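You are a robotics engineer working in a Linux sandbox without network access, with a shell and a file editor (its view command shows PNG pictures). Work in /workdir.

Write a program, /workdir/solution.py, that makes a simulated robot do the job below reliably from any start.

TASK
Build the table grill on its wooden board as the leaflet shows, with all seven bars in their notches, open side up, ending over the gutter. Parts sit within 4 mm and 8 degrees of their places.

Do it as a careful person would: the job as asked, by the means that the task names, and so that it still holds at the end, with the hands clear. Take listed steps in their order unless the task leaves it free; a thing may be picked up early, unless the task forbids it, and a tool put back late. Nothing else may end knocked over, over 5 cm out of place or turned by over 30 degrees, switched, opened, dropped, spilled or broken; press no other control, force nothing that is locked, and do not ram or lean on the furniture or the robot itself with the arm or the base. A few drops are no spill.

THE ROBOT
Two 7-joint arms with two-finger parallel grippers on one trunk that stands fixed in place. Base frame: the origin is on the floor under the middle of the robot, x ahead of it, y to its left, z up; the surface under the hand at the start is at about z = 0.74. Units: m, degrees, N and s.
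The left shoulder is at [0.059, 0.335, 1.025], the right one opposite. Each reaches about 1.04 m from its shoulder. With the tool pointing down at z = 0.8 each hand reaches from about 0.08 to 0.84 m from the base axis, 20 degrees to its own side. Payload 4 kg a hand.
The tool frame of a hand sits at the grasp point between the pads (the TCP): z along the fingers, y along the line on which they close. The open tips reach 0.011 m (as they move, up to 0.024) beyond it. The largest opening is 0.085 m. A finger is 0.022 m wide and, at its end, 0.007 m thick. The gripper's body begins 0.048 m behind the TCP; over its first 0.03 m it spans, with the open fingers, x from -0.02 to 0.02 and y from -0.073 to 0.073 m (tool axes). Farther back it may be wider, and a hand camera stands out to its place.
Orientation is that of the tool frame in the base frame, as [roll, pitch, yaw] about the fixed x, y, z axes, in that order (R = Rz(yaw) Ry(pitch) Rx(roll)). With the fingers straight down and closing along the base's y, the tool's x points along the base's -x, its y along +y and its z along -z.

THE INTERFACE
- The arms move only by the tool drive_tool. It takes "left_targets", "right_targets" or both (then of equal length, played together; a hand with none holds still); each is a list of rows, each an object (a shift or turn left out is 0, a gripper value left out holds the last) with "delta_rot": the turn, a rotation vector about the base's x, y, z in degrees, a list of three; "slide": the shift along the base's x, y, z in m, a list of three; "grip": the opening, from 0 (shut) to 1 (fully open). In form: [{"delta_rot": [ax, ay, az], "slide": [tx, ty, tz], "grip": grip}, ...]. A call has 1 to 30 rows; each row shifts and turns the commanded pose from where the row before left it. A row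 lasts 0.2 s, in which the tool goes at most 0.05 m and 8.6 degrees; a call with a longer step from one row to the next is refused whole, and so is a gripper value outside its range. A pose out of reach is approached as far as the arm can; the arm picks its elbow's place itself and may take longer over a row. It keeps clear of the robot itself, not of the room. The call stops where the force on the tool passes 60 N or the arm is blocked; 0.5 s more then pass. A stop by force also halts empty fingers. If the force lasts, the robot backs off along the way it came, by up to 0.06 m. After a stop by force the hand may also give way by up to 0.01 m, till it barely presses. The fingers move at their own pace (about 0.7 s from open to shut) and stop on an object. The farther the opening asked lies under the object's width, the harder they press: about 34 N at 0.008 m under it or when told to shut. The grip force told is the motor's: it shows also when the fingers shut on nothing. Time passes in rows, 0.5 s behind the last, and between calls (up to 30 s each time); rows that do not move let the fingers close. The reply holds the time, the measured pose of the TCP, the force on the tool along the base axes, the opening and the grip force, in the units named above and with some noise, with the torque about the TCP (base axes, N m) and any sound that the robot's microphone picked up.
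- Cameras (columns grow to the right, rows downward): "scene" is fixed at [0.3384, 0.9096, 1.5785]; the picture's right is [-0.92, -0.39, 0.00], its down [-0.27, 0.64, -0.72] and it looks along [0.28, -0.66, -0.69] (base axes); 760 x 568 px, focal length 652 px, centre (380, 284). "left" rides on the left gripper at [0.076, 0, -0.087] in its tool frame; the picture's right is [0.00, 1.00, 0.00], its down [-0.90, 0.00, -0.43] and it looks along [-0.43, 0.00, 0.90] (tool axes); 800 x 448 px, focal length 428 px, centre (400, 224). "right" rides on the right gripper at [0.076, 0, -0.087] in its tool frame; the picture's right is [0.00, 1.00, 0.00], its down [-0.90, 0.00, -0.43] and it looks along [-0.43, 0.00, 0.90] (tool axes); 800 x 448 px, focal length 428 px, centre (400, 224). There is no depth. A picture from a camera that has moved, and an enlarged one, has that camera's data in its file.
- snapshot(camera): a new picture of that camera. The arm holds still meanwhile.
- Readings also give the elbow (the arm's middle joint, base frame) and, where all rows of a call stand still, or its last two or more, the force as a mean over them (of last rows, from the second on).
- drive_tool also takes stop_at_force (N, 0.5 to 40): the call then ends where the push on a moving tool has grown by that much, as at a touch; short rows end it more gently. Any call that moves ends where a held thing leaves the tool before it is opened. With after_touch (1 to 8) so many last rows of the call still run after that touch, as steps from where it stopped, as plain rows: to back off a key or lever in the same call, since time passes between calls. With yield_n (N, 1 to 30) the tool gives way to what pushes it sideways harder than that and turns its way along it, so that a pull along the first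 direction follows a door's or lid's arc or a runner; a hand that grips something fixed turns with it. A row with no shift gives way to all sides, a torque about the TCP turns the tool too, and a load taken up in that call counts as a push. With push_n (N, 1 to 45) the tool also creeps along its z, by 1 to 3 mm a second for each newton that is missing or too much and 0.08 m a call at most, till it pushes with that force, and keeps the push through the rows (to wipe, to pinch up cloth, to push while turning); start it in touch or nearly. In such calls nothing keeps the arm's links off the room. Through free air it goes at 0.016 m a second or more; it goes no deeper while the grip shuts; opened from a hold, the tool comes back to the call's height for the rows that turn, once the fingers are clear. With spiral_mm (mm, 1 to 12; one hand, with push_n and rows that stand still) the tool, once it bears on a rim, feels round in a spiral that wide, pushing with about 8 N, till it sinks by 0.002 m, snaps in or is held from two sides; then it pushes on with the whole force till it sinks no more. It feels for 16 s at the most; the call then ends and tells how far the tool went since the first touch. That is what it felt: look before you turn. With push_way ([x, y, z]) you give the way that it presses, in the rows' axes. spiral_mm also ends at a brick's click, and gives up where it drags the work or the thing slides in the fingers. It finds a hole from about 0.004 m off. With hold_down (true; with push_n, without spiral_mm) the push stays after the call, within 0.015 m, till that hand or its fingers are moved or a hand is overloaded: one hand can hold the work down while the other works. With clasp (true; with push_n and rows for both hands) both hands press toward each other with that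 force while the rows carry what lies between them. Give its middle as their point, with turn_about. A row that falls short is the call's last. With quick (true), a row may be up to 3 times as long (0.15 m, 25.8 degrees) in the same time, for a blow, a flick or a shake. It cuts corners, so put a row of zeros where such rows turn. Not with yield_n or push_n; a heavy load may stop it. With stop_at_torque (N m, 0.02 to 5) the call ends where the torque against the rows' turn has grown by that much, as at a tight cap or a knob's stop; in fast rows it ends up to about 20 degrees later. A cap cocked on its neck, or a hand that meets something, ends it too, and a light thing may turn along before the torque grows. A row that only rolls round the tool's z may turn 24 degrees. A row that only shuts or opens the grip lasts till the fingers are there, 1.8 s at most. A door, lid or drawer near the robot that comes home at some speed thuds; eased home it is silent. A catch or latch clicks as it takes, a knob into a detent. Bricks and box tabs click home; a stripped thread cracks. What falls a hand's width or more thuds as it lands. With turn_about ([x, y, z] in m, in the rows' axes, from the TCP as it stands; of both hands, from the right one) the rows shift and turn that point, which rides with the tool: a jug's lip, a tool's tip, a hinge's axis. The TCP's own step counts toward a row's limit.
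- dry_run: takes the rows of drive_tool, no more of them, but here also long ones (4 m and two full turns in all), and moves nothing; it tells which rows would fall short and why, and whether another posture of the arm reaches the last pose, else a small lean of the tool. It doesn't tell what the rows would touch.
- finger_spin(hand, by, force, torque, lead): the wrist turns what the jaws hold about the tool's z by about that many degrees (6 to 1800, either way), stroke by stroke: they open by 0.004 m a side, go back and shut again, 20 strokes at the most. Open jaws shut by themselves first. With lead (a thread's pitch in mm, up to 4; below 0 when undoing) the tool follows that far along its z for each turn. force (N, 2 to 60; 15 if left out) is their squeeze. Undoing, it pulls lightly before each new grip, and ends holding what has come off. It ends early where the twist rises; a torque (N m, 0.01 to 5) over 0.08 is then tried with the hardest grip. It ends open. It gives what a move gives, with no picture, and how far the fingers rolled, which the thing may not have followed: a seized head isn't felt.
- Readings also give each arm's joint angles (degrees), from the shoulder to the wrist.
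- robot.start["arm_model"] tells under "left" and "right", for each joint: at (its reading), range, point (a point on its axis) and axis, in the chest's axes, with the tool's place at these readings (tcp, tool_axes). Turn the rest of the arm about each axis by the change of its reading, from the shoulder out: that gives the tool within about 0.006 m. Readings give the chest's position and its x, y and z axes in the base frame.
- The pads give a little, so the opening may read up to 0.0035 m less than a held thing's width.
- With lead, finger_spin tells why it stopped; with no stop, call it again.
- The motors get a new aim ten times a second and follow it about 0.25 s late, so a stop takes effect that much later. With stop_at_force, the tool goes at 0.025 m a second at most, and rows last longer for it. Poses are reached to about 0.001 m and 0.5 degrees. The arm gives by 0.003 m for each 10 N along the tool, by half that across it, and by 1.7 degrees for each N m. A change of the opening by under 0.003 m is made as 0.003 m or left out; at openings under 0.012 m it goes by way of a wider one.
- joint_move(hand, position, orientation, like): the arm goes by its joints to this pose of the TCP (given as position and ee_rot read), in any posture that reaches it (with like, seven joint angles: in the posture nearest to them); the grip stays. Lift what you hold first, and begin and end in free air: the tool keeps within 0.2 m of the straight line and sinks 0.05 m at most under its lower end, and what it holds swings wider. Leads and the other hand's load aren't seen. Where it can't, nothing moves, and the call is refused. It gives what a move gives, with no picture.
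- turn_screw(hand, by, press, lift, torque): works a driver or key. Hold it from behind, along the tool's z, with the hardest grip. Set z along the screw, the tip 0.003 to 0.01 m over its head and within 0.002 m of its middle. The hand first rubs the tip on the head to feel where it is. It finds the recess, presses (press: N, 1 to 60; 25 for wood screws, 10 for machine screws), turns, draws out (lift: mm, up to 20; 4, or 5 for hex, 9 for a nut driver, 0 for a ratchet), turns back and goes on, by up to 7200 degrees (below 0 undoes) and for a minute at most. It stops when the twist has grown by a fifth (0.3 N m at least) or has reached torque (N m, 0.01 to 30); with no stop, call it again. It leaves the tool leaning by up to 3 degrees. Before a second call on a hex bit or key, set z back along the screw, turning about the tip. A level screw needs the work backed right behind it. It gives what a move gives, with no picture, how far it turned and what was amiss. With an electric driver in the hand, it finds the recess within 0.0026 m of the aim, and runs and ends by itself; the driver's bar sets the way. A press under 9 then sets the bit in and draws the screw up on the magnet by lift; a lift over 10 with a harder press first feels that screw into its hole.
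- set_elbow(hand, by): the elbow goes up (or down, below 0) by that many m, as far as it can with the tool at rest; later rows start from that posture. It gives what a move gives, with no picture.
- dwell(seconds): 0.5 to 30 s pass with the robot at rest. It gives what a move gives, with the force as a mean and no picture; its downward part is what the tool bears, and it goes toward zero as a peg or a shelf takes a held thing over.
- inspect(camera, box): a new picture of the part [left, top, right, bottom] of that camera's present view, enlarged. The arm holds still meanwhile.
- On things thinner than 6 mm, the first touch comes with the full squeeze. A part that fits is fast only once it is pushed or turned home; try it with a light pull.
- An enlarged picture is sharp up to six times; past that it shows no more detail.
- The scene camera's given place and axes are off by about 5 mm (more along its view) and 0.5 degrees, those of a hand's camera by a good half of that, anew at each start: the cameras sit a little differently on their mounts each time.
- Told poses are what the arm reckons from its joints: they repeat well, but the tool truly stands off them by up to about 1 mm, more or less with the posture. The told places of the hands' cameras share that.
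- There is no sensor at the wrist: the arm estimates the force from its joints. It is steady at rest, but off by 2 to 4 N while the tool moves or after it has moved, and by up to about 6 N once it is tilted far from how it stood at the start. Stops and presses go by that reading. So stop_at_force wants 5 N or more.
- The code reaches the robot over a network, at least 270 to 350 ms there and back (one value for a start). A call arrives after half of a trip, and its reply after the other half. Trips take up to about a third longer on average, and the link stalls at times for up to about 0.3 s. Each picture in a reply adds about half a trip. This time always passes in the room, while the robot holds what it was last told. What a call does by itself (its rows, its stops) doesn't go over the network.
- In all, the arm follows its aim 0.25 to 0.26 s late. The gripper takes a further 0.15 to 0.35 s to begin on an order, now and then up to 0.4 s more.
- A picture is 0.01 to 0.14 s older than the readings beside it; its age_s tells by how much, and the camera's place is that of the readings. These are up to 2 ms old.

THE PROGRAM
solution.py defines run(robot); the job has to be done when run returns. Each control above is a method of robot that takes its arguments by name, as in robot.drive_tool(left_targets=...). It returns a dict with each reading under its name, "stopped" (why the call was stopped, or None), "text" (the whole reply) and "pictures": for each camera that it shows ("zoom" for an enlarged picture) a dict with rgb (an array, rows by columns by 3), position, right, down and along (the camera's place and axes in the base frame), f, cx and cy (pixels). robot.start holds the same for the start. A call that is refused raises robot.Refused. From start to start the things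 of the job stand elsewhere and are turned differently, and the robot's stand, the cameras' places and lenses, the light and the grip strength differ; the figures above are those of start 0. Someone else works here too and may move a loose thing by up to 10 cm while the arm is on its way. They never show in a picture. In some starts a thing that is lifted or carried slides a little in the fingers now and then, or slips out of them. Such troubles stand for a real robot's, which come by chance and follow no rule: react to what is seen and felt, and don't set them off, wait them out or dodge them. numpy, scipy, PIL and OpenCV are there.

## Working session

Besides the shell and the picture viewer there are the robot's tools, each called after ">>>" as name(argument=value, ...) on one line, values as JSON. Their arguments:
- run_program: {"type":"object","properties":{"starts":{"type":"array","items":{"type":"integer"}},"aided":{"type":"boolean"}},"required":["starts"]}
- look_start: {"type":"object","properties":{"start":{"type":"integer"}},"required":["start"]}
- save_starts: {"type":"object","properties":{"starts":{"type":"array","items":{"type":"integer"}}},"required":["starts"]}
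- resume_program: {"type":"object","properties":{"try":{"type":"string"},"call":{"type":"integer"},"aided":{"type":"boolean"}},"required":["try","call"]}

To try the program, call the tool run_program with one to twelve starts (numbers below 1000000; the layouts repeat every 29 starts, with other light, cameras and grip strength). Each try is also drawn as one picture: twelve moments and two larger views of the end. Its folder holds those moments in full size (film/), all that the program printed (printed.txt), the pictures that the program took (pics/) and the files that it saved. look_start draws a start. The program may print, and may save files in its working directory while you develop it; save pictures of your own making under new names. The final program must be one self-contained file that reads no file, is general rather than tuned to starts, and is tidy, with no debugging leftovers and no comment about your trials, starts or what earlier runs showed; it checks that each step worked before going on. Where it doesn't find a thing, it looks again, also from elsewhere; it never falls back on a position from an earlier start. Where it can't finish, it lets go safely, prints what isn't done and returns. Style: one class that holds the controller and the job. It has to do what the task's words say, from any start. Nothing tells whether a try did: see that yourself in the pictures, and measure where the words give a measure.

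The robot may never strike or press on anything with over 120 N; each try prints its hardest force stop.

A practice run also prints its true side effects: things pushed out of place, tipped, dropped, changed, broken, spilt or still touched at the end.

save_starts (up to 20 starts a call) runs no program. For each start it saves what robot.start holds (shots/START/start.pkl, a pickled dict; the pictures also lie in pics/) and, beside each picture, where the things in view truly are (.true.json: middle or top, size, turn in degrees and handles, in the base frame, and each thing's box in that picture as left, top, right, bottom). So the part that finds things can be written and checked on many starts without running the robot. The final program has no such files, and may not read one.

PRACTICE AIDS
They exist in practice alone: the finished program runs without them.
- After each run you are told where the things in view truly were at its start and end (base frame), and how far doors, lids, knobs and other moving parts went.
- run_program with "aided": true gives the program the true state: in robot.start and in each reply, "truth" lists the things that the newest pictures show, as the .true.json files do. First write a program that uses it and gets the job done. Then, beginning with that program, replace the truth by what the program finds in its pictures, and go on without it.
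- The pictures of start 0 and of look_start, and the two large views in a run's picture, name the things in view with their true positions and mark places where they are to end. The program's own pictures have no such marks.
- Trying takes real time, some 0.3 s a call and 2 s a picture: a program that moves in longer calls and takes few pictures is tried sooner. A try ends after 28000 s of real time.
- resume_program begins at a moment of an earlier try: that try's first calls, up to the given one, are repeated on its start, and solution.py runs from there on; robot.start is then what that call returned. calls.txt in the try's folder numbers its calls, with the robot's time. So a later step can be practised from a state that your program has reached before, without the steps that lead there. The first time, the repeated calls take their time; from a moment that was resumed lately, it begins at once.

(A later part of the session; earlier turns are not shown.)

```bash
cd /workdir; ls; ls src tmp runs; wc -l src/*.py; cat build.sh; cat py
```

```text
__pycache__
build.sh
dev.py
devcal.py
explore_base.py
mont.py
pics
py
rect.py
runs
shots
solution.py
src
start0
t
tmp
tools.py
runs:
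002_start0
003_start0
004_start0
005_start13
006_start0
006_start1
006_start10
006_start11
006_start2
006_start3
006_start4
006_start5
006_start6
006_start7
006_start8
006_start9
007_start13
008_start13
009_start13
010_start13

src:
p0_head.py
p1_shapes.py
p2_vision.py
p3_find.py
p4_arms.py
p5_job.py

tmp:
cal.pkl
d0.png
d1.png
d10.png
d2.png
d3.png
d5.png
d6.png
d7.png
d9.png
debug.py
exp_small.py
exp_survey.py
geo0.pkl
geo13.pkl
lib.py
m1.png
m2.png
o1.txt
o2.txt
padm.py
pose_bar.pkl
pose_board.pkl
pose_ember.pkl
pose_gutter.pkl
pose_leg.pkl
pose_pan.pkl
pose_rail.pkl
t1.py
t2.py
t3.py
t4.py
t5.py
t6.py
t7.py
things0.pkl
things1.pkl
things10.pkl
things2.pkl
things3.pkl
things5.pkl
things6.pkl
things7.pkl
things9.pkl
   73 src/p0_head.py
  208 src/p1_shapes.py
  231 src/p2_vision.py
  165 src/p3_find.py
  171 src/p4_arms.py
  324 src/p5_job.py
 1172 total
#!/bin/bash
# build.sh [final | extra.py]
cd /workdir
if [ "$1" = final ]; then cat src/p*.py > solution.py; else cat src/p*.py tmp/debug.py $1 > solution.py; fi
python3 -m py_compile solution.py && wc -l solution.py
#!/bin/bash
cd /workdir; PYTHONPATH=/workdir:$PYTHONPATH exec python3 "$@"
```

```bash
cd /workdir; cat src/p0_head.py src/p1_shapes.py
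```

```text
"""Builds the table grill: legs, fire pan, ember pan, gutter, rails and bars, in the leaflet's order.

Every part is known by its shape. The hand cameras find the parts by colour and fit the shapes to
the pictures' edges, on the table, in the hand and in their seats. Poses are 4 x 4 matrices in the
base frame (m); shapes are given in mm.
"""
import itertools
from functools import lru_cache
from types import SimpleNamespace

import cv2
import numpy as np
from scipy.spatial import ConvexHull
from scipy.spatial.transform import Rotation

MM = 0.001
DEG = np.pi / 180
TABLE = 0.74
UP = np.array([0.0, 0.0, 1.0])
HANDS = ("left", "right")
RANDOM = np.random.default_rng(0)


# ---------------------------------------------------------------- poses

def frame(position=(0, 0, 0), axes=np.eye(3)):
    pose = np.eye(4)
    pose[:3, :3], pose[:3, 3] = axes, position
    return pose


def shift(x=0.0, y=0.0, z=0.0):
    return frame((x, y, z))


def turn(axis, degrees):
    return frame(axes=Rotation.from_euler(axis, degrees, degrees=True).as_matrix())


def twist(x):
    """The pose of a shift x[:3] and a rotation vector x[3:]."""
    return frame(x[:3], cv2.Rodrigues(np.asarray(x[3:6], float))[0])


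def inverse(pose):
    return frame(-pose[:3, 3] @ pose[:3, :3], pose[:3, :3].T)


def carry(pose, points):
    return np.asarray(points) @ pose[:3, :3].T + pose[:3, 3]


def unit(vector):
    vector = np.asarray(vector, float)
    return vector / np.maximum(np.linalg.norm(vector, axis=-1, keepdims=True), 1e-12)


def heading(pose):
    return np.degrees(np.arctan2(pose[1, 0], pose[0, 0]))


def rotation_between(a, b):
    """The rotation vector (degrees, base axes) that turns pose a into pose b."""
    return Rotation.from_matrix(b[:3, :3] @ a[:3, :3].T).as_rotvec(degrees=True)


def spread(x=0.0, y=0.0, z=0.0, roll=0.0, pitch=0.0, yaw=0.0):
    """Standard deviations of a pose, from mm and degrees."""
    return np.array([x * MM, y * MM, z * MM, roll * DEG, pitch * DEG, yaw * DEG])


LEVEL, ON_SIDE, UPSIDE_DOWN, LYING = np.eye(4), turn("x", 90), turn("x", 180), turn("y", 90)


# ---------------------------------------------------------------- shapes

def box(x0, x1, y0, y1, z0, z1):
    return np.array(list(itertools.product((x0, x1), (y0, y1), (z0, z1))), float)


def prism(outline, axis, low, high):
    return np.array([np.insert(np.array(point, float), axis, end) for point in outline for end in (low, high)])


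def ring(radius, z, x=0.0, y=0.0, count=24):
    angles = np.arange(count) * 2 * np.pi / count
    return np.c_[x + radius * np.cos(angles), y + radius * np.sin(angles), np.full(count, z)]


def lathe(*profile):
    return np.vstack([ring(radius, z) for radius, z in profile])


def mirrored(pieces, axis):
    return pieces + [piece * np.where(np.arange(3) == axis, -1, 1) for piece in pieces]


def tray(length, width, height, wall, radius):
    """An open box with a rounded rim: its four walls, and its floor and round corners."""
    arc = np.linspace(0, np.pi, 9)
    section = np.vstack([[(-wall, 0), (-0.8, 0), (0, 0.8)],
                         np.c_[wall / 2 * (np.cos(arc) - 1), height + wall / 2 * (np.sin(arc) - 1)]])
    x, y = length / 2 - radius, width / 2 - radius
    corner = np.vstack([np.c_[(x, y) + np.outer(section[:, 0] + radius, (np.cos(a), np.sin(a))), section[:, 1]]
                        for a in arc[:5:2]])
    walls = mirrored([prism(section + (width / 2, 0), 0, -x, x)], 1) + mirrored([prism(section + (length / 2, 0), 1, -y, y)], 0)
    floor = box(wall - length / 2, length / 2 - wall, wall - width / 2, width / 2 - wall, 0, wall)
    return walls, mirrored(mirrored([corner], 0), 1) + [floor]


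def faces_and_edges(corners):
    """The planes of a convex piece, and its edges as (start, end, the two faces' normals)."""
    hull = ConvexHull(corners)
    planes = hull.equations
    edges = []
    for i, neighbours in enumerate(hull.neighbors):
        for j in neighbours[neighbours > i]:
            if planes[i, :3] @ planes[j, :3] < 0.9999:
                a, b = corners[np.intersect1d(hull.simplices[i], hull.simplices[j])]
                edges.append((a, b, planes[[i, j], :3]))
    return planes[np.unique(planes.round(5) + 0.0, axis=0, return_index=True)[1]], edges


def depth_outside(planes, points):
    """How far points lie outside the nearest of some convex pieces (below 0 inside)."""
    return np.min([(points @ piece[:, :3].T + piece[:, 3]).max(-1) for piece in planes], axis=0)


def make_shape(pieces, marks=(), pitch=1.5, fillers=()):
    """A shape with points along its edges, from convex pieces, outlines drawn on it (anticlockwise) and
    convex fillers, whose edges don't show."""
    hulls = [faces_and_edges(piece * MM) for piece in pieces]
    pieces = list(pieces) + list(fillers)
    planes = [faces_and_edges(piece * MM)[0] for piece in pieces]
    lines = [(a * MM, b * MM, np.tile(unit(np.cross(mark[1] - mark[0], mark[2] - mark[1])), (2, 1)))
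             for mark in marks for a, b in zip(mark, np.roll(mark, 1, 0))]
    points, tangents, normals = [], [], []
    for a, b, pair in [edge for hull in hulls for edge in hull[1]] + lines:
        count = max(1, round(np.linalg.norm(b - a) / (pitch * MM)))
        points.append(a + np.outer((np.arange(count) + 0.5) / count, b - a))
        tangents.append(np.tile(unit(b - a), (count, 1)))
        normals.append(np.tile(pair, (count, 1, 1)))
    edges = np.repeat(np.arange(len(points)), list(map(len, points)))
    points, tangents, normals = map(np.concatenate, (points, tangents, normals))
    outward = unit(normals.sum(1))
    across = np.cross(tangents, outward)
    angles = (np.arange(24) + 0.37) * np.pi / 12
    probes = points[:, None] + 0.3 * MM * (np.cos(angles)[:, None] * outward[:, None]
                                          + np.sin(angles)[:, None] * across[:, None])
    free = (depth_outside(planes, probes) > 0).sum(1)
    bend = np.einsum("ij,ij->i", normals[:, 0], normals[:, 1])
    drawn, rounded = bend > 0.99999, (bend > 0.9) & (bend <= 0.99999)
    keep = drawn | np.where(rounded, free >= 11, (free > 3) & (np.abs(free - 12) > 1))
    corners = np.vstack(pieces) * MM
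    inner = RANDOM.uniform(corners.min(0), corners.max(0), (10000, 3))
    inner = inner[depth_outside(planes, inner) < 0]
    return SimpleNamespace(inner=inner, probes=np.vstack([points[keep][::2], inner[:40]]),
                           planes=planes, pieces=[piece * MM for piece in pieces],
                           hull=corners[ConvexHull(corners).vertices], low=corners.min(0), high=corners.max(0),
                           points=points[keep], edges=edges[keep], tangents=tangents[keep], normals=normals[keep],
                           outward=outward[keep], rounded=rounded[keep], drawn=drawn[keep],
                           hollow=((free < 12) & ~rounded)[keep])


HOLES = [(x, y) for x in (-105, 105) for y in (-60, 60)]
NOTCHES = [33 * k for k in range(-3, 4)]


def board_shape():
    return make_shape([box(-135, 135, -90, 90, 0, 24)], [ring(5.4, 24, x, y) for x, y in HOLES], 2.0)


def leg_shape():
    pin = lathe((5, 20), (5, 30.8), (3.8, 32))
    return make_shape([lathe((8.5, -20), (9.5, -19), (9.5, 19), (8.5, 20))] + mirrored([pin], 2))


def pan_shape():
    """The fire pan: its back wall lies towards +y, the gutter's hooks towards -y."""
    outlines = [[(-77, 36), (-51.5, 36), (-51.5, 44), (-53.5, 48), (-77, 48)],
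                [(-46.5, 36), (46.5, 36), (46.5, 44), (44.5, 48), (-44.5, 48), (-46.5, 44)],
                [(77, 36), (51.5, 36), (51.5, 44), (53.5, 48), (77, 48)]]
    side = [prism(outline, 0, 122, 125) for outline in outlines] + [
        box(122, 125, -77, 77, 0, 36), box(87, 90, -30, 30, 3, 8), box(72, 88, -109, -80, 22, 25),
        box(72, 88, -112, -109, 22, 36), box(113, 116, -100, -80, 24, 37)]
    pieces = [box(-122, 122, -77, 77, 0, 3), box(-125, 125, 77, 80, 0, 80), box(-125, 125, -80, -77, 0, 48)]
    return make_shape(pieces + mirrored(side, 0) + mirrored([box(-60, 60, 44, 47, 3, 8)], 1),
                      [ring(6, 3, x, y) for x, y in HOLES], 2.0)


def ember_shape():
    stripes = [np.array([(x - 2, -26, 3), (x + 2, -26, 3), (x + 2, 26, 3), (x - 2, 26, 3)], float)
               for x in 16.5 * np.arange(-4, 5)]
    walls, fillers = tray(170, 84, 24, 3, 5)
    return make_shape(walls, stripes, 2.0, fillers)


def gutter_shape():
    walls, fillers = tray(222, 26, 20, 2.5, 4)
    return make_shape(walls, (), 1.5, fillers)


def tray_solid(length, width, height, wall):
    x, y = length / 2, width / 2
    return make_shape([box(-x, x, -y, y, 0, wall)] + mirrored([box(-x, x, y - wall, y, 0, height)], 1)
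                      + mirrored([box(x - wall, x, -y, y, 0, height)], 0), pitch=2.0)


def rail_shape():
    body = prism([(-118, 0), (118, 0), (121, 4), (121, 26), (-121, 26), (-121, 4)], 1, -2, 2)
    teeth = [prism([(x + 4.5, 26), (x + 28.5, 26), (x + 22.5, 35), (x + 10.5, 35)], 1, -2, 2) for x in NOTCHES[:-1]]
    end = [prism([(103.5, 26), (121, 26), (121, 35), (109.5, 35)], 1, -2, 2), box(121, 132, -2, 2, 8, 20)]
    return make_shape([body] + teeth + mirrored(end, 0), pitch=1.2)


def rack_shape(full):
    posts = [box(62, 78, -21, 21, 8, 24)] + mirrored([box(62, 78, 27, 41, 8, 24)], 1)
    rails = mirrored([piece / MM + (0, 24, 8) for piece in rail_shape().pieces], 1)
    return make_shape([box(-80, 80, -42, 42, 0, 8)] + mirrored(posts, 0) + rails * full, pitch=3.0)


def bar_shape():
    side = [prism([(4, 0), (8, 6), (6, 6.6), (3.2, 2)], 0, -82, 82),
            prism([(8, 6), (8, 16), (6, 16), (6, 6.6)], 0, -82, 82)]
    return make_shape([prism([(-4, 0), (4, 0), (3.2, 2), (-3.2, 2)], 0, -82, 82)] + mirrored(side, 1), pitch=1.2)


SHAPES = dict(board=board_shape(), leg=leg_shape(), pan=pan_shape(), ember=ember_shape(),
              gutter=gutter_shape(), rail=rail_shape(), bar=bar_shape(),
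              rack=rack_shape(False), full_rack=rack_shape(True),
              block=make_shape([box(-100, 100, -20, 20, 0, 20)], [ring(5.4, 20, x) for x in (-75, -25, 25, 75)], 2.0),
              leaflet=make_shape([prism([(0, 0), (0, 3), (152, 262), (152, 0)], 0, -215, 215)], pitch=4.0))
SOLIDS = dict(SHAPES, ember=tray_solid(170, 84, 24, 3), gutter=tray_solid(222, 26, 20, 2.5),
              bar=make_shape([SHAPES["bar"].hull / MM]),
              leg=make_shape([np.vstack([ring(radius, z * way, count=8) for way in (-1, 1)])
                              for radius, z in ((9.5, 20), (5, 32))]))


def tip_reach(opening):
    """How far (mm) the fingertips lie beyond the TCP at this opening (mm)."""
    return np.sqrt(57.5 ** 2 - (opening / 2 - 5.7) ** 2) - 33


@lru_cache(None)
def gripper_shape(opening, whole=True):
    """The room that a hand (or only its fingers) takes at this opening (mm), in its tool frame."""
    y, tip = opening / 2, tip_reach(opening)
    knuckle = prism([(y + 2, tip - 6), (y + 10, tip - 6), (y + 13, tip - 10), (y + 31.5, tip - 48), (y + 2, tip - 48)],
                    0, -8, 8)
    wide = min(y + 42, 73)
    links = prism([(y + 2, tip - 38), (y + 14, tip - 38), (y + 32, tip - 46), (wide, -66), (wide, -90), (8, -90),
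                   (8, -70)], 0, -20, 20)
    body = [box(-36, 36, -42, 42, -100, -70), box(-59, -30, -18, 18, -122, -82), box(36, 98, -24, 24, -116, -82),
            box(30, 78, -46, 46, -200, -134), np.vstack([ring(50, -100, count=8), ring(50, -350, count=8)])]
    return make_shape(mirrored([box(-11, 11, y, y + 8, tip - 37.5, tip), knuckle, links], 1) + body * whole, pitch=4.0)


@lru_cache(None)
def pads_shape(opening):
    """The two finger pads as the hand's camera sees them, and what hides them in part."""
    y, tip = opening / 2 + 0.1, tip_reach(opening)
    outline = [(11, tip - 37.2)] + [(7 + 4 * np.cos(a), tip - 4 + 4 * np.sin(a)) for a in np.linspace(0, np.pi / 2, 5)]
    plate = prism(outline + [(-x, z) for x, z in outline], 1, y, y + 6.6)
    backs = [np.array([(11, a, tip - 37.2), (11, b, tip - 37.2), (11, b, tip - 4), (11, a, tip - 4)])
             for a, b in ((y + 1.45, y + 6.6), (-y - 6.6, -y - 1.45))]
    cover = [box(-7, 7, y + 1.5, y + 13, tip - 50, tip - 6), box(-20, 20, y + 1, y + 32, tip - 60, tip - 38.5)]
    return make_shape(mirrored([plate], 1), backs, 1.0), make_shape(mirrored(cover, 1), pitch=9.0)


def gap(shape, pose, other, place, most=0.03):
    """About how far two shapes stand apart (below 0 where they overlap), but no more than most."""
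    least = most
    for a, b, relative in ((shape, other, inverse(place) @ pose), (other, shape, inverse(pose) @ place)):
        hull = carry(relative, a.hull)
        if (hull.min(0) > b.high + least).any() or (hull.max(0) < b.low - least).any():
            return least
        points = carry(relative, a.probes)
        points = points[((points > b.low - most) & (points < b.high + most)).all(1)]
        if len(points):
            least = min(least, depth_outside(b.planes, points).min())
    return least
```

```bash
cd /workdir; cat src/p2_vision.py
```

```text
# ---------------------------------------------------------------- fitting shapes to pictures

BINS = 12


def make_view(picture, eye):
    """A picture with its camera's pose, its gradients and the distances to its edges, by direction."""
    smooth = cv2.GaussianBlur(picture["rgb"].astype(np.float32), (0, 0), 0.9)
    gx, gy = (cv2.Sobel(smooth, cv2.CV_32F, *order, scale=0.125) for order in ((1, 0), (0, 1)))
    xx, yy, xy = (gx * gx).mean(2), (gy * gy).mean(2), (gx * gy).mean(2)
    size, angle = np.sqrt(np.hypot(xx - yy, 2 * xy)), 0.5 * np.arctan2(2 * xy, xx - yy)
    faint = np.maximum(0.02 * (cv2.GaussianBlur(smooth.mean(2), (0, 0), 3) + 25), 2.5 * np.median(size))
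    scaled = np.minimum(100 * size / faint, 20000)
    dx, dy = ((scaled * part(angle)).astype(np.int16) for part in (np.cos, np.sin))
    distances = np.empty((2, BINS) + size.shape, np.uint8)
    for strong, (low, high) in enumerate(((90, 140), (220, 300))):
        edges = cv2.Canny(dx, dy, low, high, L2gradient=True) > 0
        for k in range(BINS):
            along = np.abs((angle / np.pi * BINS - k + BINS / 2) % BINS - BINS / 2) < 1.2
            distance = cv2.distanceTransform((~(edges & along)).astype(np.uint8), cv2.DIST_L2, 3)
            distances[strong, k] = np.minimum(distance * 4, 255)
    distances[..., [0, -1], :] = distances[..., [0, -1]] = 255
    return SimpleNamespace(rgb=picture["rgb"], eye=eye, f=picture["f"], gx=gx, gy=gy, faint=faint,
                           centre=np.array([picture["cx"], picture["cy"]]) - 0.5, distances=distances,
                           size=np.array(size.shape[::-1]), blockers=[])


def project(view, points):
    """The pixels of points that are given in the camera's frame."""
    return view.centre + view.f * points[..., :2] / np.maximum(points[..., 2:], 0.01)


def sample(image, pixels, mode=cv2.INTER_LINEAR):
    pixels = pixels.astype(np.float32)
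    return cv2.remap(image, pixels[..., 0], pixels[..., 1], mode, borderMode=cv2.BORDER_REPLICATE)


def hidden(points, shape, pose):
    """Which points (camera frame) lie behind the shape at this pose (camera frame)."""
    back = inverse(pose)
    eye = back[:3, 3]
    rays = points @ back[:3, :3].T
    covered = np.zeros(len(points), bool)
    with np.errstate(divide="ignore", invalid="ignore"):
        a, b = (shape.low - eye) / rays, (shape.high - eye) / rays
        near = np.flatnonzero(np.minimum(a, b).max(1).clip(0) <= np.maximum(a, b).min(1).clip(None, 1))
        for planes in shape.planes if len(near) else ():
            slope = rays[near] @ planes[:, :3].T + 1e-12
            meet = -(planes[:, :3] @ eye + planes[:, 3]) / slope
            covered[near] |= np.where(slope < 0, meet, 0).max(1) < np.where(slope > 0, meet, 1).min(1).clip(None, 1)
    return covered


def visible_edges(view, shape, pose, blockers):
    """The shape's edge points that show in the view, their normals in the picture and their weights.

    The shape's pose is in the camera's frame; blockers are (shape, pose in the base frame).
    """
    points = carry(pose, shape.points)
    facing = np.einsum("ijk,ik->ij", shape.normals @ pose[:3, :3].T, unit(points)) < 0
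    outline = (facing[:, 0] != facing[:, 1]) & ~shape.hollow
    pixels = project(view, points)
    index = np.flatnonzero((outline | (facing.any(1) & ~shape.rounded)) & (points[:, 2] > 0.03)
                           & ((pixels > 4) & (pixels < view.size - 5)).all(1))
    lifted = carry(pose, shape.points[index] + 0.4 * MM * shape.outward[index])
    covered = hidden(lifted, shape, pose)
    for other, place in list(blockers) + view.blockers:
        covered |= hidden(lifted, other, inverse(view.eye) @ place)
    index = index[~covered]
    along = project(view, points[index] + MM * shape.tangents[index] @ pose[:3, :3].T) - pixels[index]
    length = np.linalg.norm(along, axis=1) * points[index, 2] / (view.f * MM)
    weights = np.where(outline | shape.drawn, 1.0, np.where(shape.hollow, 0.25, 0.5))[index] * length.clip(0, 1)
    return index, unit(along)[:, ::-1] * (1, -1), weights


def linearise(term, x, free):
    """A term's visible edge points at the parameters x: where they show and how they move with x."""
    view, shape, place, blockers = term
    pose = place(x)
    index, normals, weights = visible_edges(view, shape, pose, blockers)
    points = carry(pose, shape.points[index])
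    pixels = project(view, points)
    steps = np.eye(len(x))[free] * 1e-4
    slopes = np.stack([project(view, carry(place(x + step), shape.points[index])) - pixels for step in steps], -1) / 1e-4
    bins = np.round(np.arctan2(normals[:, 1], normals[:, 0]) / np.pi * BINS).astype(int) % BINS
    scale = view.f * MM / points[:, 2]
    noise = np.hypot(0.5, 0.15 * scale)
    shared = np.bincount(shape.edges[index], weights)[shape.edges[index]] * (0.1 + 0.06 * scale ** 2)
    return SimpleNamespace(view=view, pixels=pixels, normals=normals, slopes=slopes, bins=bins, scale=scale, noise=noise,
                           weights=weights, trust=weights / (4 * noise ** 2 + shared),
                           across=np.einsum("ij,ijk->ik", normals, slopes))


def visible_lines(terms, x, free):
    return [edges for edges in (linearise(term, x, free) for term in terms) if len(edges.weights) >= 8]


def votes(lines):
    """Each edge point's share in a score to which all parameters add alike."""
    pull = np.concatenate([(edges.across * (edges.weights / edges.scale)[:, None]) ** 2 for edges in lines])
    share = (pull / (pull.sum(0) + 1e-9)).sum(1) + 1e-12
    return np.split(share / share.sum(), np.cumsum([len(edges.weights) for edges in lines])[:-1])


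def edge_match(edges, pixels, pick=slice(None), blur=0.0):
    """How well (0 to 1) each of the picked edge points meets a picture's edge, were it at these pixels."""
    width, height = edges.view.size
    spots = np.rint(pixels).astype(np.int32)
    flat = (edges.bins[pick] * height + spots[..., 1].clip(0, height - 1)) * width + spots[..., 0].clip(0, width - 1)
    blur = max(blur, 1.1, 0.35 * edges.scale.mean())
    table = np.exp(-0.5 * (np.arange(256) / (4 * blur)) ** 2).astype(np.float32)
    table[255] = 0
    return sum(share * table[level.ravel()[flat]] for share, level in zip((0.6, 0.4), edges.view.distances))


def coarse_search(lines, offset, sigma):
    """The step of the parameters that brings most edge points onto edges, by ever narrower random trials."""
    picks = [np.searchsorted(np.cumsum(share), np.arange(0.5, 400 * share.sum()) / 400) for share in votes(lines)]
    sway = np.sqrt(np.mean(np.concatenate([(edges.slopes * sigma / edges.scale[:, None, None]) ** 2 for edges in lines]).sum(1), axis=0))
    width = np.linalg.norm(sway)
    steps = np.vstack([np.zeros(len(sigma)), RANDOM.normal(size=(1500, len(sigma))) * sigma - offset])
    while True:
        width *= 0.55
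        score = -0.004 * (((steps + offset) / sigma) ** 2).sum(1)
        for edges, pick in zip(lines, picks):
            moved = edges.pixels[pick] + (steps @ edges.slopes[pick].reshape(-1, len(sigma)).T).reshape(len(steps), len(pick), 2)
            score += edge_match(edges, moved, pick, 0.4 * width * edges.scale.mean()).sum(1) / 400
        best = steps[np.argsort(-score)[:40]]
        if width <= 0.7:
            return best[0]
        jump = np.minimum(0.5 * width / (sway + 1e-9), 0.6) * sigma
        noise = RANDOM.normal(size=(600, len(sigma))) * (RANDOM.random((600, len(sigma))) < 0.6)
        steps = np.vstack([best, np.repeat(best, 15, 0) + noise * jump])


def edge_offsets(edges):
    """For each edge point the distances (pixels) to the edges across it, and how clear each of them is."""
    view = edges.view
    reach = np.arange(-7, 7.1, 0.5)
    line = edges.pixels[:, None] + reach[:, None] * edges.normals[:, None]
    along = edges.normals[:, None, ::-1] * (1, -1)
    gx, gy = (sum(sample(image, line + k * along) for k in (-1.5, 0, 1.5)) / 3 for image in (view.gx, view.gy))
    nx, ny = edges.normals[:, 0, None, None], edges.normals[:, 1, None, None]
    across, lengthwise = (np.sqrt((part ** 2).mean(2)) for part in (gx * nx + gy * ny, gx * ny - gy * nx))
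    before, here, after = across[:, :-2], across[:, 1:-1], across[:, 2:]
    peak = (here > before) & (here >= after) & (here > 2 * lengthwise[:, 1:-1])
    strength = (here / sample(view.faint, line[:, 1:-1])) ** 2
    offsets = reach[1:-1] + np.where(peak, 0.25 * (before - after) / np.minimum(before - 2 * here + after, -1e-9), 0)
    return offsets, peak * strength / (strength + 3)


def fit(terms, sigma, search=True, start=None):
    """The parameters (about 0, with these standard deviations) at which the shapes fit their pictures best.

    A term is (view, shape, function from the parameters to the shape's pose in the camera's frame, blockers).
    """
    free = np.flatnonzero(sigma)
    x, prior = np.zeros(len(sigma)) if start is None else start.copy(), sigma[free]
    for stage in ("coarse", "coarse", "fine", "fine")[0 if search else 2:]:
        lines = visible_lines(terms, x, free)
        if not lines:
            break
        if stage == "coarse":
            x[free] += coarse_search(lines, x[free], prior)
            continue
        offsets, clear = map(np.concatenate, zip(*map(edge_offsets, lines)))
        slopes, noise, trust = map(np.concatenate, zip(*((edges.across, edges.noise, edges.trust) for edges in lines)))
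        step = np.zeros(len(free))
        for slack in (2.0, 1.6, 1.3, 1.0, 1.0, 1.0):
            gaps = offsets - (slopes @ step)[:, None]
            belief = clear * np.exp(-0.5 * (gaps / (slack * noise[:, None])) ** 2)
            belief *= (trust / (belief.sum(1) + 0.15))[:, None]
            system = slopes.T * belief.sum(1) @ slopes + np.diag(prior ** -2)
            step = np.linalg.solve(system, slopes.T @ (belief * offsets).sum(1) - x[free] / prior ** 2)
        x[free] += step
    return x


def rate(terms, x, sigma):
    """The share of the terms' edges that meet edges of the pictures, and the number of their points in view."""
    lines = visible_lines(terms, x, np.flatnonzero(sigma))
    if not lines:
        return 0.0, 0
    return (sum(float(edge_match(edges, edges.pixels) @ share) for edges, share in zip(lines, votes(lines))),
            sum(len(edges.weights) for edges in lines))


def fit_pose(views, shape, pose, sigma, blockers=(), pivot=None, search=True):
    """Fits a shape's pose; sigma holds along and about the axes of the frame pivot (else the shape's own)."""
    pivot = pose if pivot is None else pivot
    rest = inverse(pivot) @ pose
    terms = [(view, shape, lambda x, seen=inverse(view.eye) @ pivot: seen @ twist(x) @ rest, blockers)
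             for view in views]
    x = fit(terms, sigma, search)
    quality, count = rate(terms, x, sigma)
    return SimpleNamespace(pose=pivot @ twist(x) @ rest, quality=quality, count=count, step=x)



def fit_on_grill(views, bases, shape, pose, sigma, pivot, blockers, held):
    """Fits a part together with the errors of a near and a far view, which the grill's bases reveal.

    A held part rides with the first view. Gives the part's pose, and that view's error as a pose.
    """
    centres = [frame(pivot[:3, 3]), views[1].eye]

    def error(x, k):
        return centres[k] @ twist(x[6 + 6 * k:12 + 6 * k]) @ inverse(centres[k])

    def part(x):
        return (error(x, 0) if held else LEVEL) @ pivot @ twist(x[:6]) @ inverse(pivot) @ pose

    def seen(x, k):
        return inverse(error(x, k) @ views[k].eye)

    def only(first):
        return sigmas * (np.arange(19) // 6 == first)

    sigmas = np.r_[sigma, spread(1.3, 1.3, 0.8, 0.25, 0.25, 0.3), spread(1.5, 1.5, 1.5, 0.35, 0.35, 0.35), 1.5 * MM]
    grill = [[(view, base, lambda x, k=k, place=place: seen(x, k) @ place,
               [(shape, pose)] + [other for other in blockers if other[1] is not place]) for base, place in bases]
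             for k, view in enumerate(views)]
    own = [(view, shape, lambda x, k=k: shift(z=k * x[18]) @ seen(x, k) @ part(x), blockers) for k, view in enumerate(views)]
    x = np.zeros(19)
    for terms, first in ((grill[0], 1), (grill[1], 2), (own, 0)):
        x = fit(terms, only(first), True, x)
    x = fit(grill[0] + grill[1] + own, sigmas, False, x)
    quality, count = rate(own, x, only(0))
    return SimpleNamespace(pose=part(x), quality=quality, count=count, step=x, error=error(x, 0), far_error=error(x, 1),
                           base_quality=rate(grill[1], x, only(2))[0])
```

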